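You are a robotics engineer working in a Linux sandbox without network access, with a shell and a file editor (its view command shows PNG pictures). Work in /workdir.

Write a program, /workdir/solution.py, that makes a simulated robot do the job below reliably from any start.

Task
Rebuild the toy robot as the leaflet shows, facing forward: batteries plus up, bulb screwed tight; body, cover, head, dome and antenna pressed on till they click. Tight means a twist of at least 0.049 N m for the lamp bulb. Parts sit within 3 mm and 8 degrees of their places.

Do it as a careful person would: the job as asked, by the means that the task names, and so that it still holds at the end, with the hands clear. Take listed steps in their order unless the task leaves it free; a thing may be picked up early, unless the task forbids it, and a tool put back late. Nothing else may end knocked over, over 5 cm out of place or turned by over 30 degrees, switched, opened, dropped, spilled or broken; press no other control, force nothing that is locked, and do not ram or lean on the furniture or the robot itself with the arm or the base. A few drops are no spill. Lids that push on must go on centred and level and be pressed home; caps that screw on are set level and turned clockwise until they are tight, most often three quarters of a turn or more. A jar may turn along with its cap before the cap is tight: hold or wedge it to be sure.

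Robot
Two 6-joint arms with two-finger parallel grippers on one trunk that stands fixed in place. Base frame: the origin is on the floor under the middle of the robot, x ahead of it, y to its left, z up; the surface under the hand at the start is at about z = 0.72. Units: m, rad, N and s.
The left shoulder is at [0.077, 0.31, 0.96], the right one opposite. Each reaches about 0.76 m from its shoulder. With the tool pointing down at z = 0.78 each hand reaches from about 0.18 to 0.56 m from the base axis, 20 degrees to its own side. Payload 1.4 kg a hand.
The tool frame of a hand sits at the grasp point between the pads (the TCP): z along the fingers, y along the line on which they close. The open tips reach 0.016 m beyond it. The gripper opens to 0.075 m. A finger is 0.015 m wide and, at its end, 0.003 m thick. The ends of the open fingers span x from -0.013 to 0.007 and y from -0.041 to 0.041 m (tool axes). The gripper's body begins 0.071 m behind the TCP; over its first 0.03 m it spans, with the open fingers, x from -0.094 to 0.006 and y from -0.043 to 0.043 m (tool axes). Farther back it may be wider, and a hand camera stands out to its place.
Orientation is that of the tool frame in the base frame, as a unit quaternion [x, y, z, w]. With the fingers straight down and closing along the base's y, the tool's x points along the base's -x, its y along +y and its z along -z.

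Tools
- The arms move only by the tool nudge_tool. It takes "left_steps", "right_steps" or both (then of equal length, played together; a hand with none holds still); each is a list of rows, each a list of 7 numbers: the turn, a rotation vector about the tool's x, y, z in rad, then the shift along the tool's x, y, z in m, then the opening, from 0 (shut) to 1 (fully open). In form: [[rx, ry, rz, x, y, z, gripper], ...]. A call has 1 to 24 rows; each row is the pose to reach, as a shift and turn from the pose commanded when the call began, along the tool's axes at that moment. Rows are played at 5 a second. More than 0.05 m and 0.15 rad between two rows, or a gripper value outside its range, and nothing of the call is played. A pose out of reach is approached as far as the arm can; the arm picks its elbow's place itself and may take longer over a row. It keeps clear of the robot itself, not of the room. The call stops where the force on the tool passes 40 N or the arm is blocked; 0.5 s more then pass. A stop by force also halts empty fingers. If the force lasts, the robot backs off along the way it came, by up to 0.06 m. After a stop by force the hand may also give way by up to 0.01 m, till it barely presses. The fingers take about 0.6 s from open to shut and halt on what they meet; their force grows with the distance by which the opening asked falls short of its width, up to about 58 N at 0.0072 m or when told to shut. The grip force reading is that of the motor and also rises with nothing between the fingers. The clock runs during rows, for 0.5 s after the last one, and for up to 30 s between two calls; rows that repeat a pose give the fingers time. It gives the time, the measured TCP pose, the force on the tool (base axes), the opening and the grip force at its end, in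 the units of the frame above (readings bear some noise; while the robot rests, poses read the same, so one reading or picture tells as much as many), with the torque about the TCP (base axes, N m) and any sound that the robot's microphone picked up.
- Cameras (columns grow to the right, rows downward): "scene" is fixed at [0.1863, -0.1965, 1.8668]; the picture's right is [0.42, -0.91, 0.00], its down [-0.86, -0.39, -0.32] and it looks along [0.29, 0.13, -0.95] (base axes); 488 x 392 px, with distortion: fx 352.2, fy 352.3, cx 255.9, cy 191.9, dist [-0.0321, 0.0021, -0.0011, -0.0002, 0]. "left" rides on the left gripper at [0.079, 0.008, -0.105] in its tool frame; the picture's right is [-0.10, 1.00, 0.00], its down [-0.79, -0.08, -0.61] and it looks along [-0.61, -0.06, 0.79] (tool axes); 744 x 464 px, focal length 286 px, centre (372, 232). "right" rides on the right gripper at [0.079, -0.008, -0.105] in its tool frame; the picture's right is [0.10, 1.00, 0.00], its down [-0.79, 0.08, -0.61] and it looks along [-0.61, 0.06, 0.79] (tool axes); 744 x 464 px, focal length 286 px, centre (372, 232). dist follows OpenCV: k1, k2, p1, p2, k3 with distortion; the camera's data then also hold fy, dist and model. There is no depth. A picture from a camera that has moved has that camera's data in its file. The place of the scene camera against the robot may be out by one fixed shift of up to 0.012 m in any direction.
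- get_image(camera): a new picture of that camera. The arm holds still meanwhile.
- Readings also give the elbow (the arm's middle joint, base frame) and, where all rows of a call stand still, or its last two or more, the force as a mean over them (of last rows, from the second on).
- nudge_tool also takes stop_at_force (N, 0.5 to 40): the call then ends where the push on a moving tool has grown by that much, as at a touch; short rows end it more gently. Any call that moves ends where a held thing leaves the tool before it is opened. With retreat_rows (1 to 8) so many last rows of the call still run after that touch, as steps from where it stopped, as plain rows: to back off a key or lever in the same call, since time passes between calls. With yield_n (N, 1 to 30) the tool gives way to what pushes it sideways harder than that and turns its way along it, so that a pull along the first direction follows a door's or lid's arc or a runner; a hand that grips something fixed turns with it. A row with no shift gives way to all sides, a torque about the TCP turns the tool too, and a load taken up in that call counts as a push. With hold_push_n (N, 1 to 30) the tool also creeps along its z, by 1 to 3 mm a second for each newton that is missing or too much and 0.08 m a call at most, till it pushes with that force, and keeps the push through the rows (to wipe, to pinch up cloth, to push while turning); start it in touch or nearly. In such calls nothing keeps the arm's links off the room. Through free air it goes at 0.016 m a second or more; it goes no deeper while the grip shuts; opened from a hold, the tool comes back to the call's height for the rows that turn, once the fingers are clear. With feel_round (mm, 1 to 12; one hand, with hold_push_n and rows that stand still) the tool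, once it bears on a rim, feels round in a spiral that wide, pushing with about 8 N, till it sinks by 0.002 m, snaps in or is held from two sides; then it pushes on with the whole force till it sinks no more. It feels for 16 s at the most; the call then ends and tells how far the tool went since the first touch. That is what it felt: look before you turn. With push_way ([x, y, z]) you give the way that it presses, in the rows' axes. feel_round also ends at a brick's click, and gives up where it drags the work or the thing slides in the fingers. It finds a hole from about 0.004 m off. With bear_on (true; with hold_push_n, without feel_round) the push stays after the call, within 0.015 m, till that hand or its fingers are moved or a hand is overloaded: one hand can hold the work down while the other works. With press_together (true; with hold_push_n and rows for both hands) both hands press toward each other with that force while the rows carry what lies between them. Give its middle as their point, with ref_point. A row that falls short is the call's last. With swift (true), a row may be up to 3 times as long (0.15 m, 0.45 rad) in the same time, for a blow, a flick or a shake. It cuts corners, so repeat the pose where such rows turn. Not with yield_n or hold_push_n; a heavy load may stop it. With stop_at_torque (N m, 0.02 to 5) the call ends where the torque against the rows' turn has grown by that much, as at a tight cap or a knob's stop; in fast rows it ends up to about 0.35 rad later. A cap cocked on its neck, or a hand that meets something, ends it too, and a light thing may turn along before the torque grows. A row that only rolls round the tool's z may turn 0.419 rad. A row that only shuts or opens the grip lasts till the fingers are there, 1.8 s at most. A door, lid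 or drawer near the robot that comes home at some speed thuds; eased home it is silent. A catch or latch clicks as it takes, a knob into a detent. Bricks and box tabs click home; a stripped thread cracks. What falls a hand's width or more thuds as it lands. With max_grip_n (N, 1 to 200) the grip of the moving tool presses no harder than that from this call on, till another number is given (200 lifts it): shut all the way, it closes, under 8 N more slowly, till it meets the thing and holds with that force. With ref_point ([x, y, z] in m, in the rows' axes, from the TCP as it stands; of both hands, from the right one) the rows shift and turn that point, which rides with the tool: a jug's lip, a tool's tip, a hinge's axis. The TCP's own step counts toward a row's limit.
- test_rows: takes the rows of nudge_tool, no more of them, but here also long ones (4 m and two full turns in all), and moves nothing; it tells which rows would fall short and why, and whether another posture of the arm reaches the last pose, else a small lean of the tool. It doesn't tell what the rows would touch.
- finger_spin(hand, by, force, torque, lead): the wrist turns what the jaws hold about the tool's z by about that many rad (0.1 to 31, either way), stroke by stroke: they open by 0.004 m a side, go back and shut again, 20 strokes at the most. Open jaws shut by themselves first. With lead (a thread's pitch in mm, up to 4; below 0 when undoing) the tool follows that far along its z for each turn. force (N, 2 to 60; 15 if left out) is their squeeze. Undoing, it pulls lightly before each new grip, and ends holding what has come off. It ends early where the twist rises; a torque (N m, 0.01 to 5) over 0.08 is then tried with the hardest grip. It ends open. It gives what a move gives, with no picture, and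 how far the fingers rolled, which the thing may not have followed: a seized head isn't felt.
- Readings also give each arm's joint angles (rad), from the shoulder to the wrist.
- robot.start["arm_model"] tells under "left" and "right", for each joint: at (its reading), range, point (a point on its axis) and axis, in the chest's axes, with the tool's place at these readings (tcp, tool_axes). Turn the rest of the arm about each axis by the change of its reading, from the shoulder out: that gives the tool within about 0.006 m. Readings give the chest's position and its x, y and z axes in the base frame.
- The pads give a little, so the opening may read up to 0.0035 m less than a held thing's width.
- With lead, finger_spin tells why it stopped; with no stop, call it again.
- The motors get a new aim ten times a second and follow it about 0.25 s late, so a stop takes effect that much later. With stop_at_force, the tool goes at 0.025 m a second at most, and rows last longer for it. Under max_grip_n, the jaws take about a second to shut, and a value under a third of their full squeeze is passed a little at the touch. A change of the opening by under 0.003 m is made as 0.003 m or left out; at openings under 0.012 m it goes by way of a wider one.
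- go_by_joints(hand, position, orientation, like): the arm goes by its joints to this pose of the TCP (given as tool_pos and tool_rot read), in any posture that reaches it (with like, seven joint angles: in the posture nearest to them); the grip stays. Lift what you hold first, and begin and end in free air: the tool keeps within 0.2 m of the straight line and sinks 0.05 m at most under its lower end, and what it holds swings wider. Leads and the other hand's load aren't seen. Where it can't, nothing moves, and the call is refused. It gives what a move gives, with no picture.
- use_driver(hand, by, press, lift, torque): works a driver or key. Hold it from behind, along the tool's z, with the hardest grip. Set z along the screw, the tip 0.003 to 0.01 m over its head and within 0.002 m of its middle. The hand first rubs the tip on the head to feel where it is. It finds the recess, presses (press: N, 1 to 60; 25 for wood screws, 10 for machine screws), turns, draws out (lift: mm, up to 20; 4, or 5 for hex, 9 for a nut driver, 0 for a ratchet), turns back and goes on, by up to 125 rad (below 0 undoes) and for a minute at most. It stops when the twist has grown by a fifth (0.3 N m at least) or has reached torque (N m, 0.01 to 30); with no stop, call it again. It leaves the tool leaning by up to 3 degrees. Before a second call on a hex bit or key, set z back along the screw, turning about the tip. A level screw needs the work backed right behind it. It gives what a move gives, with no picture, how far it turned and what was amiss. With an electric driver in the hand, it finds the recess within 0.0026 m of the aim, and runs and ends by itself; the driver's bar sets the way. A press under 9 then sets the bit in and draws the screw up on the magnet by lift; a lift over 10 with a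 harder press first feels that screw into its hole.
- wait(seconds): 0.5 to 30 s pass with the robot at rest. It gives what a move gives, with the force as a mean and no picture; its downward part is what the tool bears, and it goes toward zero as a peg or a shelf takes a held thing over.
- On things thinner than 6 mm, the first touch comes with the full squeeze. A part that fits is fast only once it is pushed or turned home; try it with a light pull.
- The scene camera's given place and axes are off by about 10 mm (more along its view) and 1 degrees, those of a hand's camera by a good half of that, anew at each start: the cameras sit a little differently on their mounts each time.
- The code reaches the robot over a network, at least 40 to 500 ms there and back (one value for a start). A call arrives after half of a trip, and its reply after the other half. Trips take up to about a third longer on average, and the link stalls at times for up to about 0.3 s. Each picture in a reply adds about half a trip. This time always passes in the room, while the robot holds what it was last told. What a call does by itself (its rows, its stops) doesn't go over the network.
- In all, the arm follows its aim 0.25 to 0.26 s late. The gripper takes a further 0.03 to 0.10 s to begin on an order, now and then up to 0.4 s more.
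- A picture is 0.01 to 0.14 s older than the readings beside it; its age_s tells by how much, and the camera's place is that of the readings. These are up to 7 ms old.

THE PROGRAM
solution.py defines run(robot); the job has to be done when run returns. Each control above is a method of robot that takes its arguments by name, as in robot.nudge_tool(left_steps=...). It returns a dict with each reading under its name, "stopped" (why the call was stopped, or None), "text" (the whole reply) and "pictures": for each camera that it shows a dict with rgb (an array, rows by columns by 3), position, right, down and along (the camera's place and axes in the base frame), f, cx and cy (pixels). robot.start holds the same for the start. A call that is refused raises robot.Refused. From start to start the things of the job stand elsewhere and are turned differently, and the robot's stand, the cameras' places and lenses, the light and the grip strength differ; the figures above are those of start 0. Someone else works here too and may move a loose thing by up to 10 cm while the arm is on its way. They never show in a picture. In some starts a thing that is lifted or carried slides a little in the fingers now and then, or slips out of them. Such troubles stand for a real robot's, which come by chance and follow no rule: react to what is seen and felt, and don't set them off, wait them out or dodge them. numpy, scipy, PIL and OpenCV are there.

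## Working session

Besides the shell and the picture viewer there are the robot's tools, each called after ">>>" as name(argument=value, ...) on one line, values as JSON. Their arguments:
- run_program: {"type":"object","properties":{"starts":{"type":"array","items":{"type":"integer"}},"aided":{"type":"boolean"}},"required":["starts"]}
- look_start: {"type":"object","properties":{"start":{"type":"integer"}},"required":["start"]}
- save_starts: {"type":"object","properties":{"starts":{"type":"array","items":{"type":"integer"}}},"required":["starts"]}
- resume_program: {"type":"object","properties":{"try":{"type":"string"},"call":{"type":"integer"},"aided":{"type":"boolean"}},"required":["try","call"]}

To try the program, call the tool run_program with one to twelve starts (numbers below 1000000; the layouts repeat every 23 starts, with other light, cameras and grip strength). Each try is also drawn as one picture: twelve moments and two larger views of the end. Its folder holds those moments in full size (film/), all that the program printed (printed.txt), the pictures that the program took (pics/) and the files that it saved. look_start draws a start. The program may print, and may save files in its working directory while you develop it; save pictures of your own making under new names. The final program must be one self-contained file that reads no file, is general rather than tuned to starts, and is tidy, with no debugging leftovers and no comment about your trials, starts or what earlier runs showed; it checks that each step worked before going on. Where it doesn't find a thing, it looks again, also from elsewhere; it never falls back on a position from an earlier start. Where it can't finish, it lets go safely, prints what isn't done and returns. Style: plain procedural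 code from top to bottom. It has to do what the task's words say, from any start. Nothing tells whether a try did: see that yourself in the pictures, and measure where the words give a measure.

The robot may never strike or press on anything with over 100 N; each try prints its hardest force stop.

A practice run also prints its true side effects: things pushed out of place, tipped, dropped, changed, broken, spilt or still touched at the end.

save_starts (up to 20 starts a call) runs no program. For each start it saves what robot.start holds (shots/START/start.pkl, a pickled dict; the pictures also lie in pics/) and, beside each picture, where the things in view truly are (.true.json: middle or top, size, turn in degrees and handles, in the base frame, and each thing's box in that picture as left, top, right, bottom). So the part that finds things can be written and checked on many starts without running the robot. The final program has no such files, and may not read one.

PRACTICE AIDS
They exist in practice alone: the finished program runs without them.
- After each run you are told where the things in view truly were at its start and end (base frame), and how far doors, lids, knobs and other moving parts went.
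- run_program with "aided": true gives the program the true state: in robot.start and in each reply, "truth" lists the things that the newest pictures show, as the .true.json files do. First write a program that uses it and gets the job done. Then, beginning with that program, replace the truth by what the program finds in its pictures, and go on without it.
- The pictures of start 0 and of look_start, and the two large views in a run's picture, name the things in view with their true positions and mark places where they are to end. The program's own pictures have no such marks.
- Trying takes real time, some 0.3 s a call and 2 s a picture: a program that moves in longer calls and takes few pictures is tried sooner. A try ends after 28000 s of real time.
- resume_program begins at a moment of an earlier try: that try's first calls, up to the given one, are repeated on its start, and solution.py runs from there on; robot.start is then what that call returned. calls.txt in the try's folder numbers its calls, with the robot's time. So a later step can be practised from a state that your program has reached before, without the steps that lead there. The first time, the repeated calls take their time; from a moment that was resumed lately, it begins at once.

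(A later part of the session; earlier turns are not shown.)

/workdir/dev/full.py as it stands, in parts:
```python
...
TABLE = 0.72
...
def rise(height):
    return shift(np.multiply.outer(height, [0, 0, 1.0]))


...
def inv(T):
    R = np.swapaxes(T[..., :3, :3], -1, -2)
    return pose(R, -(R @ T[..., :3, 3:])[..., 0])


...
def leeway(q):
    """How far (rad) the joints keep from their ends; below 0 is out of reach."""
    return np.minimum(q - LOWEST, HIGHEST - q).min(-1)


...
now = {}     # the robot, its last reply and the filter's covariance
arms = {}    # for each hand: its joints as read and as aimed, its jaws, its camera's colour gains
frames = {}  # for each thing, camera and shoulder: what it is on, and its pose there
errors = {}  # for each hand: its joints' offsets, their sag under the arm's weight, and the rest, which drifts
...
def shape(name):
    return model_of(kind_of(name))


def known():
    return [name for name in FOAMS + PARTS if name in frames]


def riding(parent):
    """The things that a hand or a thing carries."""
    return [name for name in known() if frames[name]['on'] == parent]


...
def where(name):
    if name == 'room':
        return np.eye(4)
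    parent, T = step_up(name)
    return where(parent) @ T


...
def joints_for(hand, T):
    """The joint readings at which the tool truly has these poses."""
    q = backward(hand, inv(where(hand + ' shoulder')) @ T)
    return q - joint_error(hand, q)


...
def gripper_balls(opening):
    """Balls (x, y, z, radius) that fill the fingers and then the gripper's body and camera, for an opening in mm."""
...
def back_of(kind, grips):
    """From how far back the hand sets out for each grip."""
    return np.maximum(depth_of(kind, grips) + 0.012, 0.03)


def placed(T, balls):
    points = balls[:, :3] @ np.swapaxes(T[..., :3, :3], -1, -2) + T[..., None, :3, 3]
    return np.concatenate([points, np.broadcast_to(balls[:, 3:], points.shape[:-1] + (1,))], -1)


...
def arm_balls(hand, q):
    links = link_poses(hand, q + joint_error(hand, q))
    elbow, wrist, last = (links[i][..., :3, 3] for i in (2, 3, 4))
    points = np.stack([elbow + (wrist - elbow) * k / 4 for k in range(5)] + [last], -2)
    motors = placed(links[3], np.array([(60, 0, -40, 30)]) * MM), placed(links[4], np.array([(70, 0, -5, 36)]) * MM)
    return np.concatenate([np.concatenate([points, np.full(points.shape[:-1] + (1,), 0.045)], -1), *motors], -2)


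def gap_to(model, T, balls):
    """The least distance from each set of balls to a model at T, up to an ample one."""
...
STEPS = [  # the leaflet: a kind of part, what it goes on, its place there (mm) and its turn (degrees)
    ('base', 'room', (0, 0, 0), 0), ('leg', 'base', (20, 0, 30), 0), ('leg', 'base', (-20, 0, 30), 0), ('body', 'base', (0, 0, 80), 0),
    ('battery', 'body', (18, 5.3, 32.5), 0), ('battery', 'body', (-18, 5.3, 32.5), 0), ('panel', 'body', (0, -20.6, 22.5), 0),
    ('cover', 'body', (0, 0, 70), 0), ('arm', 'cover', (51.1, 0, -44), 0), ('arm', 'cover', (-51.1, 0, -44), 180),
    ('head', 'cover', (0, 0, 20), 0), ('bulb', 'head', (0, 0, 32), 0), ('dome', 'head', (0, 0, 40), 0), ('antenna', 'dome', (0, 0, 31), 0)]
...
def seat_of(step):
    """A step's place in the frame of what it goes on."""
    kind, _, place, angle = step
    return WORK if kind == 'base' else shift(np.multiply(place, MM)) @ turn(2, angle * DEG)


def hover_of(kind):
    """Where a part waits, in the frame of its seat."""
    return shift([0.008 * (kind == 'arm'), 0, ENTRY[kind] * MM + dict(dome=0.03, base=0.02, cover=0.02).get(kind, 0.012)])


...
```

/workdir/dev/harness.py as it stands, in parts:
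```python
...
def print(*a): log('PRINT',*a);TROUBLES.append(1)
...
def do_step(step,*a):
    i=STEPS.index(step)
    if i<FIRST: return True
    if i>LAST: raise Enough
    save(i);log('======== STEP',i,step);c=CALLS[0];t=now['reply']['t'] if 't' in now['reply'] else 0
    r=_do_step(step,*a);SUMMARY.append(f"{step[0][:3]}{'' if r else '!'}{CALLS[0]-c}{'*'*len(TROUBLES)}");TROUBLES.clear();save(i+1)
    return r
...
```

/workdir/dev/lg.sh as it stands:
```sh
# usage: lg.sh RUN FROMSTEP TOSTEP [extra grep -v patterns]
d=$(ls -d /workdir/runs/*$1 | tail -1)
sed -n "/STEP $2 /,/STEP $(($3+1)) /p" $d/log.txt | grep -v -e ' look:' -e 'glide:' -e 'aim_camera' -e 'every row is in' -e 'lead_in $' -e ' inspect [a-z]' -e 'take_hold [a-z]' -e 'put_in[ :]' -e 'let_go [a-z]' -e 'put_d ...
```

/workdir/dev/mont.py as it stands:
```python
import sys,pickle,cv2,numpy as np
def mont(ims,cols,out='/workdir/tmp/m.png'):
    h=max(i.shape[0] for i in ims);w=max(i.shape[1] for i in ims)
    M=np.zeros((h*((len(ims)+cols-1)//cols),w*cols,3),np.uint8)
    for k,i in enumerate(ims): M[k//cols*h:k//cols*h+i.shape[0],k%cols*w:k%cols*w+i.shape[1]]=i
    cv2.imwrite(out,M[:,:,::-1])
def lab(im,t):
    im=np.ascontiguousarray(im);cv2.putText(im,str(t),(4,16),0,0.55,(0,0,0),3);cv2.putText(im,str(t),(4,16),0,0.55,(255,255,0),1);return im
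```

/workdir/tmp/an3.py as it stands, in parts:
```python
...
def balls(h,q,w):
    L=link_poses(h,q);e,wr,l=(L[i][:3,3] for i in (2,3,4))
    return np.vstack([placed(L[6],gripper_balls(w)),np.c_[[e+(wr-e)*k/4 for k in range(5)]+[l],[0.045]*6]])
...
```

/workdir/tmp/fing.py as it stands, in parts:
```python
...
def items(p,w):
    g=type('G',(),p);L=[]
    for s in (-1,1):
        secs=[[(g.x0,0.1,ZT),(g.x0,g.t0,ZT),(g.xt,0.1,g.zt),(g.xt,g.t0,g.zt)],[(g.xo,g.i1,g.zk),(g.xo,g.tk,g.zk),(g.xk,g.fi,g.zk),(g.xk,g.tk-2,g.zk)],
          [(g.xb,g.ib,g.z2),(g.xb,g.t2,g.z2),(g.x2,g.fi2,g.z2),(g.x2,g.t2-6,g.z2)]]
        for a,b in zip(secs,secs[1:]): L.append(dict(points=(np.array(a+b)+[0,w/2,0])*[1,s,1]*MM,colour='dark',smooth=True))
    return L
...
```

>>> run_program(starts=[0,8,20,22,16,17,7,12,21], aided=true)

```text
start 0: the program ran to its end; ended at 2132 s after 1007 calls; force stops 0; side effects: none; picture: runs/019_start0/film.png
truly, at the start (base frame, m): track base middle [0.627, -0.037, 0.767], turned -81.0 degrees; robot leg middle [0.532, 0.169, 0.761], turned -13.0 degrees; robot leg middle [0.51, 0.219, 0.761], turned 64.0 degrees; battery middle [0.491, 0.327, 0.744], turned -100.0 degrees; battery middle [0.572, 0.328, 0.744], turned -39.0 degrees; dial panel middle [0.49, 0.138, 0.754], turned -90.0 degrees; robot arm middle [0.62, -0.165, 0.779], turned -90.0 degrees; robot arm middle [0.62, -0.27, 0.779], turned -90.0 degrees; robot body middle [0.671, 0.119, 0.758], turned 119.0 degrees; shoulder cover middle [0.552, -0.2, 0.751], turned -90.0 degrees; robot head middle [0.55, -0.3, 0.757], turned 0.0 degrees; lamp bulb middle [0.486, -0.34, 0.727], turned -1.0 degrees; lamp dome middle [0.487, -0.18, 0.755], turned -90.0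 degrees; antenna middle [0.502, -0.397, 0.726], turned -25.0 degrees; red price sign middle [0.29, -0.75, 0.737], turned -90.0 degrees; green size sign middle [0.37, -0.75, 0.737], turned -90.0 degrees
truly, at the end (base frame, m): track base middle [0.318, -0.034, 0.767], turned -134.0 degrees; robot leg middle [0.332, -0.019, 0.775], turned 46.0 degrees; robot leg middle [0.304, -0.048, 0.775], turned 46.0 degrees; dial panel middle [0.303, -0.019, 0.853], turned -134.0 degrees; robot arm middle [0.62, -0.165, 0.779], turned -90.0 degrees; robot arm middle [0.287, -0.382, 0.732], turned -56.0 degrees; robot body middle [0.318, -0.033, 0.838], turned -134.0 degrees; shoulder cover middle [0.318, -0.033, 0.885], turned -134.0 degrees; robot head middle [0.55, -0.3, 0.757], turned 0.0 degrees; lamp bulb middle [0.486, -0.34, 0.727], turned -1.0 degrees; lamp dome middle [0.487, -0.18, 0.755], turned -90.0 degrees; antenna middle [0.502, -0.397, 0.726], turned -25.0 degrees; foam block middle [0.555, -0.23, 0.762], turned -90.0 degrees; blue t-shirt middle [0.563, -0.621, 0.752], its own corners (two of the hem, then the upper outer ends) [[0.484, -0.625, 0.721], [0.556, -0.617, 0.721], [0.612, -0.719, 0.721], [0.508, -0.544, 0.721]], the middle of its top edge [0.647, -0.643, 0.725], 21% lying open; foam block middle [0.555, 0.19, 0.728], turned -90.0 degrees; red price sign middle [0.29, -0.75, 0.737], turned -90.0 degrees
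bas26 leg42 leg42 bod128 bat41 bat45* pan557*********** cov44 arm!17************ cpu263 mem396

start 8: the program ran to its end; ended at 2442 s after 1304 calls; force stops 0; side effects: none; picture: runs/019_start8/film.png
truly, at the start (base frame, m): track base middle [0.487, -0.072, 0.767], turned 46.0 degrees; robot leg middle [0.575, 0.307, 0.745], turned 40.0 degrees; robot leg middle [0.456, 0.269, 0.745], turned 109.0 degrees; battery middle [0.455, 0.212, 0.748], turned -93.0 degrees; battery middle [0.452, 0.162, 0.748], turned -93.0 degrees; dial panel middle [0.449, 0.09, 0.754], turned -93.0 degrees; robot arm middle [0.57, -0.215, 0.779], turned -90.0 degrees; robot arm middle [0.57, -0.32, 0.779], turned -90.0 degrees; robot body middle [0.601, 0.093, 0.762], turned -95.0 degrees; shoulder cover middle [0.502, -0.25, 0.751], turned -90.0 degrees; robot head middle [0.496, -0.425, 0.741], turned 122.0 degrees; lamp bulb middle [0.613, -0.291, 0.727], turned 131.0 degrees; lamp dome middle [0.328, -0.213, 0.739], turned -51.0 degrees; antenna middle [0.401, -0.287, 0.726], turned 81.0 degrees; foam block middle [0.505, -0.28, 0.762], turned -90.0 degrees
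truly, at the end (base frame, m): track base middle [0.328, -0.032, 0.767], turned -135.0 degrees; robot leg middle [0.342, -0.018, 0.775], turned 45.0 degrees; robot leg middle [0.315, -0.046, 0.775], turned 45.0 degrees; dial panel middle [0.313, -0.017, 0.853], turned -135.0 degrees; robot arm middle [0.371, 0.011, 0.864], turned 45.0 degrees; robot arm middle [0.285, -0.076, 0.864], turned -135.0 degrees; robot body middle [0.328, -0.032, 0.838], turned -135.0 degrees; shoulder cover middle [0.328, -0.032, 0.885], turned -135.0 degrees; robot head middle [0.382, -0.179, 0.741], turned -47.0 degrees; lamp bulb middle [0.382, -0.179, 0.767], turned 153.0 degrees; lamp dome middle [0.326, -0.035, 0.91], turned 163.0 degrees; antenna middle [0.401, -0.287, 0.726], turned 81.0 degrees; foam block middle [0.506, -0.306, 0.762], turned -92.0 degrees; blue t-shirt middle [0.513, -0.671, 0.752], its own corners (two of the hem, then the upper outer ends) [[0.434, -0.675, 0.721], [0.506, -0.667, 0.721], [0.562, -0.769, 0.721], [0.458, -0.594, 0.721]], the middle of its top edge [0.597, -0.693, 0.725], 21% lying open; foam block middle [0.516, 0.139, 0.728], turned -93.0 degrees
bas28 leg42 leg168** bod203* bat42 bat41 pan43 cov49 arm37 arm48 hea48 bul230***** dom!266**** cpu456 mem399

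start 20: the program ran to its end; ended at 1311 s after 673 calls; force stops 0; side effects: none; picture: runs/019_start20/film.png
truly, at the start (base frame, m): track base middle [0.609, -0.073, 0.767], turned -64.0 degrees; robot leg middle [0.577, 0.284, 0.745], turned -87.0 degrees; robot leg middle [0.472, 0.29, 0.733], turned 18.0 degrees; battery middle [0.49, 0.21, 0.748], turned -90.0 degrees; battery middle [0.49, 0.16, 0.748], turned -90.0 degrees; dial panel middle [0.49, 0.088, 0.754], turned -90.0 degrees; robot arm middle [0.62, -0.215, 0.779], turned -90.0 degrees; robot arm middle [0.62, -0.32, 0.779], turned -90.0 degrees; robot body middle [0.667, 0.084, 0.759], turned -68.0 degrees; shoulder cover middle [0.552, -0.25, 0.751], turned -90.0 degrees; robot head middle [0.52, -0.414, 0.741], turned -85.0 degrees; lamp dome middle [0.47, -0.074, 0.74], turned -130.0 degrees; antenna middle [0.447, -0.332, 0.726], turned 81.0 degrees; red price sign middle [0.29, -0.8, 0.737], turned -90.0 degrees; green size sign middle [0.37, -0.8, 0.737], turned -90.0 degrees; foam block middle [0.555, 0.14, 0.728], turned -90.0 degrees
truly, at the end (base frame, m): track base middle [0.327, -0.037, 0.767], turned -135.0 degrees; robot leg middle [0.341, -0.023, 0.775], turned -135.0 degrees; robot leg middle [0.312, -0.051, 0.775], turned -135.0 degrees; dial panel middle [0.312, -0.022, 0.853], turned -135.0 degrees; robot arm middle [0.292, -0.382, 0.732], turned -70.0 degrees; robot arm middle [0.62, -0.32, 0.779], turned -90.0 degrees; robot body middle [0.326, -0.036, 0.838], turned -135.0 degrees; shoulder cover middle [0.326, -0.036, 0.885], turned -134.0 degrees; robot head middle [0.52, -0.414, 0.741], turned -85.0 degrees; lamp dome middle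 [0.47, -0.074, 0.74], turned -130.0 degrees; antenna middle [0.447, -0.332, 0.726], turned 81.0 degrees; foam block middle [0.555, -0.28, 0.762], turned -90.0 degrees; foam block middle [0.556, 0.163, 0.728], turned -90.0 degrees; blue t-shirt middle [0.563, -0.671, 0.752], its own corners (two of the hem, then the upper outer ends) [[0.484, -0.675, 0.721], [0.556, -0.667, 0.721], [0.612, -0.769, 0.721], [0.508, -0.594, 0.721]], the middle of its top edge [0.647, -0.693, 0.725], 21% lying open
bas25 leg51 leg42 bod169** bat40 bat47 pan172** cov46 arm!16************ cpu226 mem392

start 22: the program ran to its end; ended at 983 s after 474 calls; force stops 0; side effects: none; picture: runs/019_start22/film.png
truly, at the start (base frame, m): track base middle [0.599, -0.082, 0.767], turned 159.0 degrees; robot leg middle [0.546, 0.125, 0.761], turned -33.0 degrees; robot leg middle [0.575, 0.276, 0.745], turned 102.0 degrees; battery middle [0.499, 0.203, 0.748], turned -94.0 degrees; battery middle [0.521, 0.249, 0.744], turned 116.0 degrees; dial panel middle [0.49, 0.081, 0.754], turned -94.0 degrees; robot arm middle [0.62, -0.215, 0.779], turned -90.0 degrees; robot arm middle [0.62, -0.32, 0.779], turned -90.0 degrees; robot body middle [0.643, 0.073, 0.762], turned 66.0 degrees; shoulder cover middle [0.552, -0.25, 0.751], turned -90.0 degrees; robot head middle [0.516, -0.376, 0.757], turned 15.0 degrees; lamp dome middle [0.412, -0.094, 0.739], turned -129.0 degrees; antenna middle [0.543, -0.469, 0.726], turned -71.0 degrees; foam block middle [0.555, -0.28, 0.762], turned -90.0 degrees
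truly, at the end (base frame, m): track base middle [0.317, -0.044, 0.767], turned -135.0 degrees; robot leg middle [0.303, -0.058, 0.775], turned 45.0 degrees; robot leg middle [0.331, -0.03, 0.775], turned 45.0 degrees; battery middle [0.308, -0.06, 0.857], turned 30.0 degrees; battery middle [0.333, -0.034, 0.857], turned -108.0 degrees; dial panel middle [0.302, -0.03, 0.853], turned -134.0 degrees; robot arm middle [0.62, -0.215, 0.779], turned -90.0 degrees; robot arm middle [0.62, -0.32, 0.779], turned -90.0 degrees; robot body middle [0.316, -0.044, 0.838], turned -134.0 degrees; shoulder cover middle [0.552, -0.25, 0.751], turned -90.0 degrees; robot head middle [0.516, -0.376, 0.757], turned 15.0 degrees; lamp dome middle [0.412, -0.094, 0.739], turned -129.0 degrees; antenna middle [0.543, -0.469, 0.726], turned -71.0 degrees; foam block middle [0.555, -0.28, 0.762], turned -90.0 degrees; blue t-shirt middle [0.563, -0.671, 0.752], its own corners (two of the hem, then the upper outer ends) [[0.484, -0.675, 0.721], [0.556, -0.667, 0.721], [0.612, -0.769, 0.721], [0.508, -0.594, 0.721]], the middle of its top edge [0.647, -0.693, 0.725], 21% lying open
bas26 leg49 leg42 bod133 bat45* bat40 pan!81************ cpu150 mem392

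start 16: the program ran to its end; ended at 1101 s after 495 calls; force stops 0; side effects: none; picture: runs/019_start16/film.png
truly, at the start (base frame, m): track base middle [0.588, -0.073, 0.767], turned -4.0 degrees; robot leg middle [0.705, 0.142, 0.735], turned -123.0 degrees; robot leg middle [0.481, 0.186, 0.761], turned -174.0 degrees; battery middle [0.563, 0.25, 0.744], turned 50.0 degrees; battery middle [0.499, 0.263, 0.744], turned 111.0 degrees; dial panel middle [0.49, 0.088, 0.754], turned -90.0 degrees; robot arm middle [0.62, -0.215, 0.779], turned -90.0 degrees; robot arm middle [0.62, -0.32, 0.779], turned -90.0 degrees; robot body middle [0.569, 0.085, 0.762], turned -129.0 degrees; shoulder cover middle [0.552, -0.25, 0.751], turned -90.0 degrees; robot head middle [0.573, -0.41, 0.749], turned 103.0 degrees; lamp bulb middle [0.49, -0.397, 0.727], turned 72.0 degrees; lamp dome middle [0.367, -0.224, 0.739], turned 91.0 degrees; antenna middle [0.492, -0.474, 0.726], turned -122.0 degrees; foam block middle [0.555, -0.28, 0.762], turned -90.0 degrees; foam block middle [0.555, 0.14, 0.728], turned -90.0 degrees
truly, at the end (base frame, m): 
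bas25 leg47 leg83 bod78 bat46 bat43 pan43 cov49 arm!16************ cpu267 mem389

start 17: the program ran to its end; ended at 2356 s after 1110 calls; force stops 0; side effects: none; picture: runs/019_start17/film.png
truly, at the start (base frame, m): track base middle [0.645, -0.076, 0.767], turned 163.0 degrees; robot leg middle [0.698, 0.159, 0.733], turned -170.0 degrees; robot leg middle [0.545, 0.146, 0.761], turned 15.0 degrees; battery middle [0.52, 0.25, 0.744], turned 154.0 degrees; battery middle [0.482, 0.149, 0.748], turned -95.0 degrees; dial panel middle [0.475, 0.078, 0.754], turned -95.0 degrees; robot arm middle [0.614, -0.219, 0.779], turned -92.0 degrees; robot arm middle [0.611, -0.324, 0.779], turned -92.0 degrees; robot body middle [0.625, 0.073, 0.762], turned 9.0 degrees; shoulder cover middle [0.546, -0.251, 0.751], turned -92.0 degrees; robot head middle [0.54, -0.351, 0.757], turned -2.0 degrees; lamp bulb middle [0.482, -0.446, 0.727], turned -28.0 degrees; lamp dome middle [0.459, -0.196, 0.755], turned 161.0 degrees; antenna middle [0.454, -0.407, 0.726], turned -5.0 degrees; red price sign middle [0.29, -0.8, 0.737], turned -90.0 degrees; green size sign middle [0.37, -0.8, 0.737], turned -90.0 degrees
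truly, at the end (base frame, m): track base middle [0.33, -0.045, 0.767], turned -133.0 degrees; robot leg middle [0.4, 0.027, 0.733], turned 40.0 degrees; robot leg middle [0.343, -0.031, 0.775], turned -133.0 degrees; robot arm middle [0.371, 0.0, 0.864], turned 47.0 degrees; robot arm middle [0.288, -0.091, 0.864], turned -133.0 degrees; robot body middle [0.33, -0.045, 0.838], turned -133.0 degrees; shoulder cover middle [0.33, -0.045, 0.885], turned -133.0 degrees; robot head middle [0.337, -0.053, 0.918], turned -148.0 degrees; lamp bulb middle [0.342, -0.06, 0.942], turned -52.0 degrees; lamp dome middle [0.459, -0.195, 0.755], turned 162.0 degrees; antenna middle [0.454, -0.407, 0.726], turned -5.0 degrees; foam block middle [0.548, -0.281, 0.762], turned -92.0 degrees; blue t-shirt middle [0.563, -0.671, 0.752], its own corners (two of the hem, then the upper outer ends) [[0.484, -0.675, 0.721], [0.556, -0.667, 0.721], [0.612, -0.769, 0.721], [0.508, -0.594, 0.721]], the middle of its top edge [0.647, -0.693, 0.725], 21% lying open; foam block middle [0.545, 0.124, 0.728], turned -95.0 degrees
bas25 leg47 leg111* bod201******* bat38 bat44 pan44 cov45 arm42 arm45 hea46 bul!363***** cpu377 mem398

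start 7: the program ran to its end; ended at 881 s after 455 calls; force stops 0; side effects: none; picture: runs/019_start7/film.png
truly, at the start (base frame, m): track base middle [0.577, -0.063, 0.767], turned -40.0 degrees; robot leg middle [0.589, 0.273, 0.745], turned -48.0 degrees; robot leg middle [0.577, 0.197, 0.761], turned -89.0 degrees; battery middle [0.491, 0.26, 0.744], turned -76.0 degrees; battery middle [0.547, 0.276, 0.744], turned -85.0 degrees; dial panel middle [0.49, 0.088, 0.754], turned -90.0 degrees; robot arm middle [0.62, -0.215, 0.779], turned -90.0 degrees; robot arm middle [0.62, -0.32, 0.779], turned -90.0 degrees; robot body middle [0.64, 0.093, 0.762], turned -135.0 degrees; shoulder cover middle [0.552, -0.25, 0.751], turned -90.0 degrees; robot head middle [0.513, -0.351, 0.757], turned 171.0 degrees; lamp bulb middle [0.485, -0.402, 0.727], turned -156.0 degrees; lamp dome middle [0.37, -0.155, 0.74], turned -113.0 degrees; antenna middle [0.451, -0.36, 0.726], turned 169.0 degrees; foam block middle [0.555, -0.28, 0.762], turned -90.0 degrees
truly, at the end (base frame, m): track base middle [0.318, -0.04, 0.767], turned -135.0 degrees; robot leg middle [0.332, -0.026, 0.775], turned 45.0 degrees; robot leg middle [0.304, -0.055, 0.775], turned -135.0 degrees; dial panel middle [0.303, -0.025, 0.853], turned -135.0 degrees; robot arm middle [0.297, -0.383, 0.732], turned -66.0 degrees; robot arm middle [0.62, -0.32, 0.779], turned -90.0 degrees; robot body middle [0.318, -0.04, 0.838], turned -135.0 degrees; shoulder cover middle [0.318, -0.04, 0.885], turned -135.0 degrees; robot head middle [0.513, -0.351, 0.757], turned 172.0 degrees; lamp bulb middle [0.485, -0.402, 0.727], turned -156.0 degrees; lamp dome middle [0.37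, -0.155, 0.74], turned -113.0 degrees; antenna middle [0.451, -0.36, 0.726], turned 169.0 degrees; foam block middle [0.555, -0.28, 0.762], turned -90.0 degrees; blue t-shirt middle [0.563, -0.671, 0.752], its own corners (two of the hem, then the upper outer ends) [[0.484, -0.675, 0.721], [0.556, -0.667, 0.721], [0.612, -0.769, 0.721], [0.508, -0.594, 0.721]], the middle of its top edge [0.647, -0.693, 0.725], 21% lying open; foam block middle [0.555, 0.14, 0.728], turned -90.0 degrees
bas25 leg44 leg46 bod88 bat43 bat40 pan42 cov48 arm!14************ cpu213 mem386

start 12: the program ran to its end; ended at 1239 s after 600 calls; force stops 0; side effects: none; picture: runs/019_start12/film.png
truly, at the start (base frame, m): track base middle [0.535, -0.017, 0.767], turned -26.0 degrees; robot leg middle [0.419, 0.222, 0.733], turned -112.0 degrees; robot leg middle [0.502, 0.184, 0.761], turned -3.0 degrees; battery middle [0.512, 0.315, 0.744], turned -54.0 degrees; battery middle [0.542, 0.295, 0.744], turned -98.0 degrees; dial panel middle [0.62, 0.115, 0.754], turned -3.0 degrees; robot arm middle [0.62, -0.165, 0.779], turned -90.0 degrees; robot arm middle [0.62, -0.27, 0.779], turned -90.0 degrees; robot body middle [0.625, 0.292, 0.758], turned -5.0 degrees; shoulder cover middle [0.552, -0.2, 0.751], turned -90.0 degrees; robot head middle [0.557, -0.376, 0.741], turned 112.0 degrees; lamp bulb middle [0.452, -0.244, 0.727], turned 159.0 degrees; lamp dome middle [0.479, -0.146, 0.755], turned -88.0 degrees; antenna middle [0.479, -0.424, 0.726], turned 35.0 degrees; foam block middle [0.572, 0.183, 0.728], turned -3.0 degrees; red price sign middle [0.29, -0.75, 0.737], turned -90.0 degrees
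truly, at the end (base frame, m): track base middle [0.319, -0.045, 0.767], turned -137.0 degrees; robot leg middle [0.304, -0.059, 0.775], turned -137.0 degrees; robot leg middle [0.333, -0.032, 0.775], turned 43.0 degrees; dial panel middle [0.305, -0.03, 0.853], turned -137.0 degrees; robot arm middle [0.272, -0.376, 0.732], turned -51.0 degrees; robot arm middle [0.62, -0.27, 0.779], turned -90.0 degrees; robot body middle [0.318, -0.045, 0.838], turned -137.0 degrees; shoulder cover middle [0.318, -0.045, 0.885], turned -137.0 degrees; robot head middle [0.557, -0.376, 0.741], turned 112.0 degrees; lamp bulb middle [0.452, -0.244, 0.727], turned 159.0 degrees; lamp dome middle [0.493, -0.181, 0.755], turned -88.0 degrees; antenna middle [0.479, -0.424, 0.726], turned 35.0 degrees; foam block middle [0.555, -0.23, 0.762], turned -90.0 degrees; blue t-shirt middle [0.563, -0.621, 0.752], its own corners (two of the hem, then the upper outer ends) [[0.484, -0.625, 0.721], [0.556, -0.617, 0.721], [0.612, -0.719, 0.721], [0.508, -0.544, 0.721]], the middle of its top edge [0.647, -0.643, 0.725], 21% lying open; red price sign middle [0.29, -0.75, 0.737], turned -90.0 degrees; green size sign middle [0.37, -0.75, 0.737], turned -90.0 degrees
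bas24 leg59 leg74****** bod97 bat41 bat51 pan43 cov121*** arm!24************ cpu273 mem378

start 21: the program ran to its end; ended at 1202 s after 584 calls; force stops 0; side effects: none; picture: runs/019_start21/film.png
truly, at the start (base frame, m): track base middle [0.551, -0.028, 0.767], turned 3.0 degrees; robot leg middle [0.566, 0.353, 0.745], turned -47.0 degrees; robot leg middle [0.571, 0.207, 0.761], turned 178.0 degrees; battery middle [0.488, 0.248, 0.748], turned -96.0 degrees; battery middle [0.52, 0.308, 0.744], turned -105.0 degrees; dial panel middle [0.475, 0.126, 0.754], turned -96.0 degrees; robot arm middle [0.62, -0.165, 0.779], turned -90.0 degrees; robot arm middle [0.62, -0.27, 0.779], turned -90.0 degrees; robot body middle [0.539, 0.126, 0.762], turned -114.0 degrees; shoulder cover middle [0.552, -0.2, 0.751], turned -90.0 degrees; robot head middle [0.647, -0.361, 0.749], turned 36.0 degrees; lamp bulb middle [0.483, -0.347, 0.727], turned 32.0 degrees; lamp dome middle [0.37, -0.192, 0.739], turned 115.0 degrees; antenna middle [0.668, -0.275, 0.726], turned 94.0 degrees; foam block middle [0.555, -0.23, 0.762], turned -90.0 degrees; foam block middle [0.545, 0.171, 0.728], turned -96.0 degrees
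truly, at the end (base frame, m): track base middle [0.328, -0.038, 0.767], turned -136.0 degrees; robot leg middle [0.314, -0.052, 0.775], turned 44.0 degrees; robot leg middle [0.343, -0.024, 0.775], turned -136.0 degrees; dial panel middle [0.314, -0.023, 0.853], turned -135.0 degrees; robot arm middle [0.62, -0.165, 0.779], turned -90.0 degrees; robot arm middle [0.62, -0.27, 0.779], turned -90.0 degrees; robot body middle [0.328, -0.038, 0.838], turned -135.0 degrees; shoulder cover middle [0.328, -0.038, 0.885], turned -135.0 degrees; robot head middle [0.647, -0.361, 0.749], turned 35.0 degrees; lamp bulb middle [0.483, -0.347, 0.727], turned 32.0 degrees; lamp dome middle [0.37, -0.192, 0.739], turned 115.0 degrees; antenna middle [0.668, -0.275, 0.726], turned 94.0 degrees; foam block middle [0.555, -0.23, 0.762], turned -90.0 degrees; blue t-shirt middle [0.563, -0.621, 0.752], its own corners (two of the hem, then the upper outer ends) [[0.484, -0.625, 0.721], [0.556, -0.617, 0.721], [0.612, -0.719, 0.721], [0.508, -0.544, 0.721]], the middle of its top edge [0.647, -0.643, 0.725], 21% lying open; foam block middle [0.545, 0.171, 0.728], turned -96.0 degrees; red price sign middle [0.29, -0.75, 0.737], turned -90.0 degrees
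bas25 leg48 leg95* bod120** bat54 bat47 pan53 cov48 arm!36************ cpu207 mem389
```

```bash
cd /workdir; for s in 0 8 20 22 16 17 7 12 21; do echo "== $s"; grep -e PRINT -e STEP runs/019_start$s/log.txt | sed -e 's/ [0-9]*s\] */] /' -e 's/PRINT Trouble: //' -e 's/======== //' | awk '/STEP/{st=$3;next}{k=$0; sub(/^\[[0-9]*\] /,"",k); if(k==pk&&st==ps){c++}else{if(pk)print line" x"c; line="s"st" "$0;c=1;pk=k;ps=st}}END{print line" x"c}' | cut -c1-130; done
```

```text
== 0
s5 [376] no hand can grip the battery from above. x1
s6 [422] the panel is not in its seat. x1
s6 [427] the panel cannot be gripped as it lies. x1
s6 [484] the panel is not in its seat. x4
s6 [663] the right arm was stopped (stopped in row 1 (right hand): the held thing left the tool; the commanded pose is now the mea
s6 [795] the panel does not go in. x1
s6 [851] the panel is not in its seat. x1
s6 [869] the panel has moved. x2
s8 [995] the right arm has no clear way. x12
s8 [1007] PRINT Not done: arm, arm, head, bulb, dome, antenna. x1
== 8
s2 [132] the leg is not where it was. x1
s2 [222] no leg is to be seen. x1
s3 [425] the left arm was stopped (stopped in row 9 (left hand): the held thing left the tool; the commanded pose is now the measu
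s11 [901] no hand can turn the bulb. x4
s11 [909] the bulb is not in its seat. x1
s12 [1042] the dome is not where it was. x1
s12 [1105] the dome is not in its seat. x1
s12 [1201] no dome is to be seen. x2
s12 [1304] PRINT Not done: dome, antenna. x1
== 20
s3 [275] the left arm has no clear way. x2
s6 [544] the panel does not go in. x1
s6 [570] the left arm was stopped (out of reach). x1
s8 [660] there is no room to put the arm down. x12
s8 [673] PRINT Not done: arm, arm, head, bulb, dome, antenna. x1
== 22
s4 [347] no hand can grip the battery from above. x1
s6 [434] the panel is not in its seat. x1
s6 [440] the panel cannot be gripped as it lies. x11
s6 [474] PRINT Not done: panel, cover, arm, arm, head, bulb, dome, antenna. x1
== 16
s8 [482] there is no room to put the arm down. x12
s8 [495] PRINT Not done: arm, arm, head, bulb, dome, antenna. x1
== 17
s2 [175] the leg is not in its seat. x1
s3 [255] the body has moved. x1
s3 [308] the left arm was stopped (stopped in row 10 (left hand): the held thing left the tool; the commanded pose is now the meas
s3 [317] the left arm has no clear way. x3
s3 [343] the body is far from its seat. x1
s3 [360] the toy is not where it was. x1
s11 [866] the right arm was stopped (stopped in row 10 (right hand): the held thing left the tool; the commanded pose is now the m
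s11 [919] a pose is out of the right arm's reach. x1
s11 [921] the bulb is not in its seat. x1
s11 [1011] no bulb is to be seen. x2
s11 [1110] PRINT Not done: bulb, dome, antenna. x1
== 7
s8 [442] there is no room to put the arm down. x12
s8 [455] PRINT Not done: arm, arm, head, bulb, dome, antenna. x1
== 12
s2 [155] the right camera has no view of the place. x1
s2 [155] the right arm has no clear way. x1
s2 [158] the right camera has no view of the place. x1
s2 [158] the right arm has no clear way. x1
s2 [161] the right camera has no view of the place. x1
s2 [161] the right arm has no clear way. x1
s7 [457] the fingers did not get round the cover. x1
s7 [500] the right arm was stopped (out of reach). x2
s8 [568] the arm cannot be gripped as it lies. x3
s8 [588] there is no room to put the arm down. x9
s8 [600] PRINT Not done: arm, arm, head, bulb, dome, antenna. x1
== 21
s2 [167] the leg is not in its seat. x1
s3 [270] the right arm has no clear way. x2
s8 [547] the arm cannot be gripped as it lies. x12
s8 [584] PRINT Not done: arm, arm, head, bulb, dome, antenna. x1
```

```bash
cd /workdir && W=190 bash dev/lg.sh 019_start7 8 8 | head -30; echo; W=190 bash dev/lg.sh 019_start21 8 8 | head -12; echo;  W=190 bash dev/lg.sh 019_start0 8 8 | head -14; echo; W=190 bash dev/lg.sh 019_start8 8 8 | head -30
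```

```text
[430] ======== STEP 8 ('arm', 'cover', (51.1, 0, -44), 0)
[430] locate 
[433] inspect: arm 1 True doubt 2.5 rivals 0 est [623, -213, 780] y-89 t2 true [620, -215, 779] y-90 t2
[433] locate: arm 1
[433] plan: arm 1 cost 3.4 right w40 lean 31>30 last True to [ 0.28 -0.07  0.83] pad [11. -3. 82.]
[438] bring 1 [0.0 0.2 -0.8 8.4 -1.4 -14.3] > [-0.1 0.5 -0.1 -0.6 -0.3 -1.1]
[440] take_hold: width 39.1/40.0 force 22.8 off [-0.0 0.0 0.0 -0.1 0.0 0.3]
[442] check_hold arm 1 0.83 moved [1.1 0.5 0.5 -1.1 0.1 1.8] w39.1 est [625, -213, 810] y-90 t1 true [621, -215, 810] y-90 t1
[442] plan: None
[442] plan: None
[442] PRINT Trouble: there is no room to put the arm down.
[442] recover 
[444] plan: None
[444] plan: None
[444] PRINT Trouble: there is no room to put the arm down.
[444] recover 
[444] plan: None
[444] plan: None
[444] PRINT Trouble: there is no room to put the arm down.
[444] recover 
[444] plan: None
[444] plan: None
[444] PRINT Trouble: there is no room to put the arm down.
[444] recover 
[444] plan: None
[444] plan: None
[444] PRINT Trouble: there is no room to put the arm down.
[444] recover 
[444] plan: None
[444] plan: None

[544] ======== STEP 8 ('arm', 'cover', (51.1, 0, -44), 0)
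[544] locate 
[547] inspect: arm 1 True doubt 1.8 rivals 0 est [610, -162, 780] y-88 t2 true [620, -165, 779] y-90 t2
[547] locate: arm 1
[547] plan: None
[547] make_way 
[547] way_out: None
[547] make_way: False
[547] PRINT Trouble: the arm cannot be gripped as it lies.
[547] recover 
[547] locate 
[550] inspect: arm 1 True doubt 1.8 rivals 0 est [610, -162, 780] y-88 t2 true [620, -165, 779] y-90 t2

[979] ======== STEP 8 ('arm', 'cover', (51.1, 0, -44), 0)
[979] locate 
[982] inspect: arm 2 True doubt 2.3 rivals 0 est [616, -283, 780] y-91 t2 true [620, -270, 779] y-90 t2
[982] locate: arm 2
[982] plan: arm 2 cost 2.5 right w40 lean 24>22 last True to [ 0.28 -0.07  0.83] pad [11. -2. 82.]
[987] bring 1 [-0.2 0.5 -0.6 6.6 -2.5 -19.6] > [-0.1 0.5 -0.3 -0.4 -1.6 -2.3]
[990] bring 2 [-0.1 1.1 -0.1 -3.2 -1.2 -4.0] > [0.3 0.7 -0.0 -1.4 -0.3 -2.0]
[991] take_hold: width 39.1/40.0 force 20.9 off [0.0 0.7 -0.0 2.1 0.0 1.2]
[993] check_hold arm 2 0.86 moved [0.1 -0.3 0.6 -1.3 0.2 0.5] w39.1 est [618, -283, 809] y-91 t2 true [620, -270, 807] y-90 t2
[993] plan: arm 2 cost 0.4 right w39 lean 24>23 last True to [ 0.28 -0.07  0.83] pad [11. -2. 84.]
[995] PRINT Trouble: the right arm has no clear way.
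[995] recover 
[996] plan: arm 2 cost 1.4 right w39 lean 26>23 last True to [ 0.28 -0.07  0.83] pad [11. -2. 84.]
[996] PRINT Trouble: the right arm has no clear way.

[670] ======== STEP 8 ('arm', 'cover', (51.1, 0, -44), 0)
[670] locate 
[673] inspect: arm 2 True doubt 1.5 rivals 0 est [552, -335, 778] y-92 t1 true [570, -320, 779] y-90 t2
[673] locate: arm 2
[673] plan: arm 2 cost 0.9 right w18 lean 1>0 last True to [ 0.28 -0.07  0.83] pad [26.  0. 82.]
[678] bring 1 [-0.1 -0.3 0.4 1.0 1.6 -15.1] > [-0.1 -0.0 0.2 -0.4 -0.0 0.3]
[680] bring 1 [-0.1 0.2 0.2 -1.2 0.1 -2.1] > [-0.2 0.2 0.2 -1.1 0.5 -0.7]
[681] take_hold: width 17.4/18.0 force 21.3 off [-0.1 0.2 -0.2 -0.8 0.0 2.7]
[683] check_hold arm 2 0.65 moved [-0.2 0.7 -0.8 -0.5 0.0 0.4] w17.4 est [557, -335, 817] y-91 t1 true [575, -321, 819] y-89 t1
[683] plan: arm 2 cost 0.0 right w17 lean 2>1 last True to [ 0.28 -0.07  0.83] pad [27. -0. 85.]
[687] check_hold arm 2 0.81 moved [-0.2 0.2 -0.2 -0.2 -0.1 0.2] w17.4 est [265, -89, 890] y-136 t1 true [277, -84, 891] y-135 t1
[691] off [1.2 -1.0 -0.6 10.1 0.7 27.2] doubt 0.62
[692] bring 1 [1.6 0.1 0.6 7.0 8.3 -7.3] > [0.0 -0.0 0.2 0.3 -0.7 0.4]
[694] off [0.1 0.0 -0.2 -0.9 -1.4 19.7] doubt 0.48
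[696] bring 2 [0.1 0.1 0.2 0.4 -1.2 -1.6] > [0.5 -0.2 -0.5 0.0 0.1 1.0]
[697] dip: 7.2 z 886.2 F[-0.5, 0.0, 0.2]
[699] off [0.3 -1.5 0.2 0.3 0.5 11.7] doubt 0.45
[699] lead_in: True
[699] lower_in 
[702] off [0.2 -0.0 0.3 0.0 0.9 0.9] doubt 0.49
[702] lower_in: True
[705] let_go: est [273, -83, 865] y-136 t1 true [284, -76, 865] y-134 t1
[705] finish 
[707] off [1.1 1.3 1.3 -0.0 0.9 0.7] doubt 0.54
[707] finish: True
[707] ======== STEP 9 ('arm', 'cover', (-51.1, 0, -44), 180)
```

```bash
cd /workdir && diff <(cat tmp/src_before_018/h_plan.py) src/h_plan.py | head -150; cat dev/t_plan.py
```

```text
12a13
> IN = dict(leg=61.5, body=11.5, battery=35.2, panel=45.2, cover=3.4, arm=13.9, head=8.8, bulb=5.8, dome=2.4, antenna=6.2)  # and: its foot is in
18c19,20
<     body=[(Y, 52.6, 0, [(x, 0, z) for x in (-30, 30) for z in (35, 52)]), (Z, 70, 0.5, [(0, 8, 35)])],
---
>     body=[(Y, 52.6, 0, [(x, 0, z) for x in (-30, 30) for z in (35, 52)]), (Z, 70, 0.5, [(0, 8, 35)]),
>           (Z, 70, 0.8, [(x, 16, 35) for x in (-19, 0, 19)])],
32c34
< SPOTS = [(0.33, 0.13), (0.33, -0.21), (0.31, 0.27), (0.31, -0.33), (0.41, 0.24), (0.40, -0.27), (0.36, 0.42), (0.33, -0.44), (0.41, 0.08)]
---
> SPOTS = [(0.33, 0.13), (0.33, -0.21), (0.33, 0.21), (0.32, -0.33), (0.41, 0.2), (0.40, -0.27), (0.33, -0.44), (0.41, 0.08), (0.48, -0.07)]
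44c46
<     return shift([0.008 * (kind == 'arm'), 0, ENTRY[kind] * MM + dict(dome=0.03, base=0.02).get(kind, 0.012)])
---
>     return shift([0.008 * (kind == 'arm'), 0, ENTRY[kind] * MM + dict(dome=0.03, base=0.02, cover=0.02).get(kind, 0.012)])
113a116,189
> 
> 
> def grip_cost(name, other=None, move=np.eye(4)):
>     """How hard a thing is to take as it lies, or would be if it or another thing were moved so."""
>     (grips, widths, extra), moved = grips_of(kind_of(name)), frames[other or name]
>     before, moved['pose'] = moved['pose'], move @ moved['pose']
>     cost = costs_at(name, (where(name) @ symmetries(kind_of(name)))[None], grips, widths, [rise(LIFT)])[0] + extra
>     moved['pose'] = before
>     return cost.min()
> 
> 
> def easiest(name, grips, width, moves, extra=0):
>     """The cost, the hand and the grip, of those given, that suit a thing best where it stands."""
>     cost = costs_at(name, where(name)[None, None], grips, np.full(len(grips), width), moves)[0][0] + extra
>     h, g = np.unravel_index(cost.argmin(), cost.shape)
>     return cost[h, g], list(SIDE)[h], grips[g]
> 
> 
> def lies_on(foam, name):
>     return (np.abs(apply(inv(where(foam)), middle_of(name))[:2]) < [0.1, 0.095]).all()
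> 
> 
> def slide_of(name, point, way, length):
>     """The move that a thing on the table makes when it is pushed at a point."""
>     move, middle, gyration = np.eye(4), middle_of(name), 0.52 * shape(name)['radius']
>     for _ in range(8):
>         arm = move[:3, :3] @ (point - middle) * [1, 1, 0]
>         pace = (gyration ** 2 * way + arm * (arm @ way)) / (gyration ** 2 + arm @ arm) * length / 8
>         move = shift(apply(move, middle) + pace) @ turn(2, np.cross(arm, pace)[2] / gyration ** 2) @ shift(-apply(move, middle)) @ move
>     return move
> 
> 
> def shoves_of(name):
>     """The pushes with shut fingers that a thing on the table allows: cost, hand, the tool's first pose, way, travel and the thing's move."""
>     corners = apply(where(name), shape(name)['corners'])
>     low, high = corners[:, 2].min(), corners[:, 2].max()
>     height = TABLE + 0.007 if name in FOAMS else max(TABLE + 0.007, 0.6 * low + 0.4 * high)
>     ring = np.c_[cv2.boxPoints(cv2.minAreaRect(np.float32(corners[:, :2] / MM))) * MM, np.full(4, height)]
>     tools = turn(2, np.arange(12) * 30 * DEG)[:, None, None] @ turn(1, np.pi - np.array([0, 20, 35, 48, 60]) * DEG)[:, None] \
>         @ turn(2, np.arange(4) * 90 * DEG) @ shift(-TIPS_END)
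>     balls = placed(where(name), thing_balls(name))
>     neighbours = [other for other in known() if other != name and gap_to(shape(other), where(other), balls) < AMPLE and not (
>         (other in FOAMS and low > TABLE + 0.008) or (name in FOAMS and lies_on(name, other)))]
>     shares, lengths = ([0.35, 0.5, 0.65], [0.022]) if name in FOAMS else ([0.14, 0.5, 0.86], [0.02, 0.04])
>     for (a, b), share, length in itertools.product(zip(ring, np.roll(ring, 1, 0)), shares, lengths):
>         point, way = a + share * (b - a), unit(ring.mean(0) - (a + b) / 2)
>         move, starts = slide_of(name, point, way, length), shift(point - 0.012 * way) @ tools.reshape(-1, 4, 4)
>         gaps = gap_to(shape(name), where(name), placed(starts, gripper_balls(0)))
>         starts, gaps = starts[gaps > 4 * MM], gaps[gaps > 4 * MM]
>         blocked = any(gap_to(shape(other), where(other), placed(move, balls)) < min(gap_to(shape(other), where(other), balls), 0.004) - 0.003
>                       for other in neighbours)
>         strays = np.linalg.norm(apply(move, middle_of(name)) - middle_of(name) + frames[name].get('shoved', 0)) > 0.04
>         if len(starts) and not blocked and not (name in FOAMS and strays):
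>             cost, hand, grip = easiest(name, inv(where(name)) @ starts, -7 * MM, [shift(way * (length + 0.008))])
>             yield cost, hand, where(name) @ grip, way, length + gap_to(shape(name), where(name), placed(where(name) @ grip, gripper_balls(0))), move
> 
> 
> def way_out(name):
>     """The best way to a thing that is hard to grip: another part to set aside, or a thing and a push for it. None if nothing helps."""
>     near = [other for other in riding('room') if other != name and 'step' not in frames[other]
>             and np.linalg.norm(middle_of(other) - middle_of(name)) < 0.13 + shape(other)['radius']]
>     ways = [(grip_cost(name) - 0.5, None)]
>     for other in near:
>         if grip_cost(name, other, rise(1.0)) < ways[0][0] - 0.5:
>             if other in FOAMS:
>                 ways += [(grip_cost(name, other, shove[5]) + 0.4 * shove[0], (other, shove)) for shove in shoves_of(other) if shove[0] < np.inf]
>             elif RESTS[kind_of(other)]:
>                 ways += [(grip_cost(name, other, rise(1.0)) + 0.4 * grip_cost(other), (other, None))]
>     for shove in shoves_of(name):
>         if shove[0] < np.inf:
>             balls = placed(rise(0.02) @ shove[5] @ where(name), thing_balls(name))
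>             far = min(np.linalg.norm(apply(shove[5], middle_of(name)) - shoulder(hand)) for hand in SIDE)
>             ways += [(min(grip_cost(name, name, shove[5]), 30 * far - 50 * gap_to_room(balls, [name])) + 0.4 * shove[0] + 1, (name, shove))]
>     return min(ways, key=lambda way: way[0])[1]
exec(compile(open('/workdir/dev/full.py').read(),'/workdir/dev/full.py','exec'));exec(open('/workdir/dev/tools.py').read());exec(open('/workdir/dev/layout.py').read())
def lean(T): return np.degrees(np.arccos(-T[2,2]))
if os.environ.get('YAW'): WORK=shift(WORK[:3,3])@turn(2,float(os.environ['YAW'])*DEG)
only=os.environ.get('ONLY')
for s in map(int,sys.argv[1:]):
    load(s);[frames[n].update(pose=shift([float(os.environ.get('DX',0)),0,0])@where(n)) for n in known()];ch=np.random.default_rng(0);t0=time.process_time();out=[];done=set()
    for step in STEPS:
        names=[n for n in known() if kind_of(n)==step[0] and n not in done]
        if not names:
            n=[p for p in PARTS if kind_of(p)==step[0] and p not in frames][0];enter(n,'room',np.eye(4),spread(1,1));names=[n];out.append('-')
        elif not only or step[0] in only:
            P=[(plan(n,step),n) for n in names];P=[p for p in P if p[0]];o=''
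            for k in range(4):
                if P: break
                n=names[0];w=way_out(n)
                if not w: break
                if w[1]: frames[w[0]]['pose']=w[1][5]@where(w[0]);frames[w[0]]['shoved']=frames[w[0]].get('shoved',0)+w[1][3]*0.02;o+=f"PUSH {w[0]} {w[1][1][0]} c{w[1][0]:.1f} l{lean(w[1][2]):.0f} {np.round(w[1][3][:2],1)} {w[1][4]*1e3:.0f}mm "
                else:
                    p=plan(w[0],None);o+=f"PARK {w[0]} "
                    if p: frames[w[0]]['pose']=p['target']
                P=[p for p in [(plan(n,step),n)] if p[0]]
            if not P: n=names[0];o+='NONE'
            else:
                p,n=min(P,key=lambda p:p[0]['cost']);o+=f"{p['cost']:.1f}"
                for k in range(5):
                    o+=f" {p['hand'][0]}{p['width']*1e3:.0f}:{lean(where(n)@p['turn']@p['grip']):.0f}>{lean(p['target']@p['grip']):.0f}"
                    if p['last']: break
                    frames[n]['pose']=p['target'];p=plan(n,step)
                    if not p: o+=' LOST';break
            out.append(f'{step[0][:4]} {o}')
        else: n=names[0]
        done.add(n);frames[n]['step']=step;frames[n]['pose']=where(step[1])@seat_of(step)
    print(s,'cpu%.0f'%(time.process_time()-t0),' | '.join(out),flush=True)
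```

```bash
cd /workdir && cat > dev/st.py <<'EOF'
exec(compile(open('/workdir/dev/full.py').read(),'/workdir/dev/full.py','exec'));exec(open('/workdir/dev/tools.py').read())
import glob
def lean(T): return np.degrees(np.arccos(np.clip(-T[...,2,2],-1,1)))
def load(run,k):
    d=sorted(glob.glob(f'/workdir/runs/*{run}'))[-1]
    c,n,a,f,e=pickle.load(open(f'{d}/state_{k}.pkl','rb'));now.clear();now.update(n,robot=None,reply={});arms.clear();arms.update(a);frames.clear();frames.update(f);errors.update(e);now['failed']=[]
def gaps(balls,skip=()):
    out={n:round(float(np.min(gap_to(shape(n),where(n),balls)))*1e3,1) for n in known() if n not in skip}
    if 'shop' in now: out['shop']=round(float(np.min(gap_to(shape('shop'),now['shop'],balls)))*1e3,1)
    out['table']=round(float((balls[...,2]-balls[...,3]).min()-TABLE)*1e3,1)
    return {k:v for k,v in out.items() if v<29}
EOF
cat > tmp/a.py <<'EOF'
exec(open('/workdir/dev/st.py').read())
for run in ('019_start7','019_start20','019_start16','019_start0','019_start12'):
    load(run,9);step=STEPS[8]
    held=riding('left')+riding('right')
    print(run,held,np.round(where('base')[:3,3],3))
    if not held: continue
    n=held[0];h=frames[n]['on'];g=inv(frames[n]['pose']);seat=where(step[1])@seat_of(step)
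    for T in (seat@g,seat@hover_of('arm')@g,seat@g@rise(-back_of('arm',g))):
        q=joints_for(h,T);print(h,'lean %.0f'%lean(T),'leeway %.3f'%leeway(q),np.round(q,2),gaps(placed(T,gripper_balls(46)),[n]),gaps(arm_balls(h,q),[n]))
EOF
export OMP_NUM_THREADS=1 OPENBLAS_NUM_THREADS=1; python tmp/a.py
```

```text
019_start7 ['arm 1'] [ 0.32 -0.04  0.72]
right lean 30 leeway 0.315 [0.94 0.2  1.89 1.15 0.53 1.74] {'body': 19.1, 'battery 2': 18.5, 'panel': 23.9, 'cover': 4.0} {}
right lean 30 leeway 0.285 [0.94 0.14 1.84 1.25 0.53 1.75] {} {}
right lean 30 leeway 0.259 [0.99 0.19 1.8  1.28 0.53 1.8 ] {} {}
019_start20 ['arm 1'] [ 0.32 -0.04  0.72]
right lean 31 leeway 0.315 [0.93 0.21 1.87 1.13 0.51 1.74] {'body': 19.3, 'battery 2': 19.2, 'panel': 23.2, 'cover': 4.2} {}
right lean 31 leeway 0.297 [0.94 0.16 1.82 1.24 0.51 1.75] {} {}
right lean 31 leeway 0.261 [0.98 0.21 1.77 1.26 0.51 1.8 ] {} {}
019_start16 ['arm 1'] [ 0.32 -0.04  0.72]
right lean 31 leeway 0.332 [0.94 0.2  1.89 1.13 0.5  1.73] {'body': 20.5, 'battery 2': 19.8, 'panel': 23.7, 'cover': 5.5} {}
right lean 31 leeway 0.296 [0.94 0.15 1.84 1.24 0.5  1.73] {} {}
right lean 31 leeway 0.270 [0.98 0.19 1.8  1.27 0.5  1.78] {} {}
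019_start0 ['arm 2'] [ 0.32 -0.04  0.72]
right lean 23 leeway 0.310 [0.92 0.15 1.91 1.07 0.41 1.75] {'body': 19.6, 'battery 2': 18.6, 'panel': 25.7, 'cover': 4.5} {}
right lean 23 leeway 0.307 [0.92 0.1  1.86 1.18 0.41 1.75] {} {}
right lean 23 leeway 0.269 [0.95 0.14 1.81 1.19 0.41 1.79] {} {}
019_start12 ['arm 1'] [ 0.32 -0.04  0.72]
right lean 31 leeway 0.329 [0.87 0.21 1.88 1.19 0.49 1.73] {'body': 20.6, 'battery 2': 20.4, 'panel': 23.3, 'cover': 5.5} {}
right lean 31 leeway 0.238 [0.87 0.16 1.83 1.3  0.49 1.73] {} {}
right lean 31 leeway 0.212 [0.91 0.2  1.78 1.32 0.48 1.78] {} {}
```

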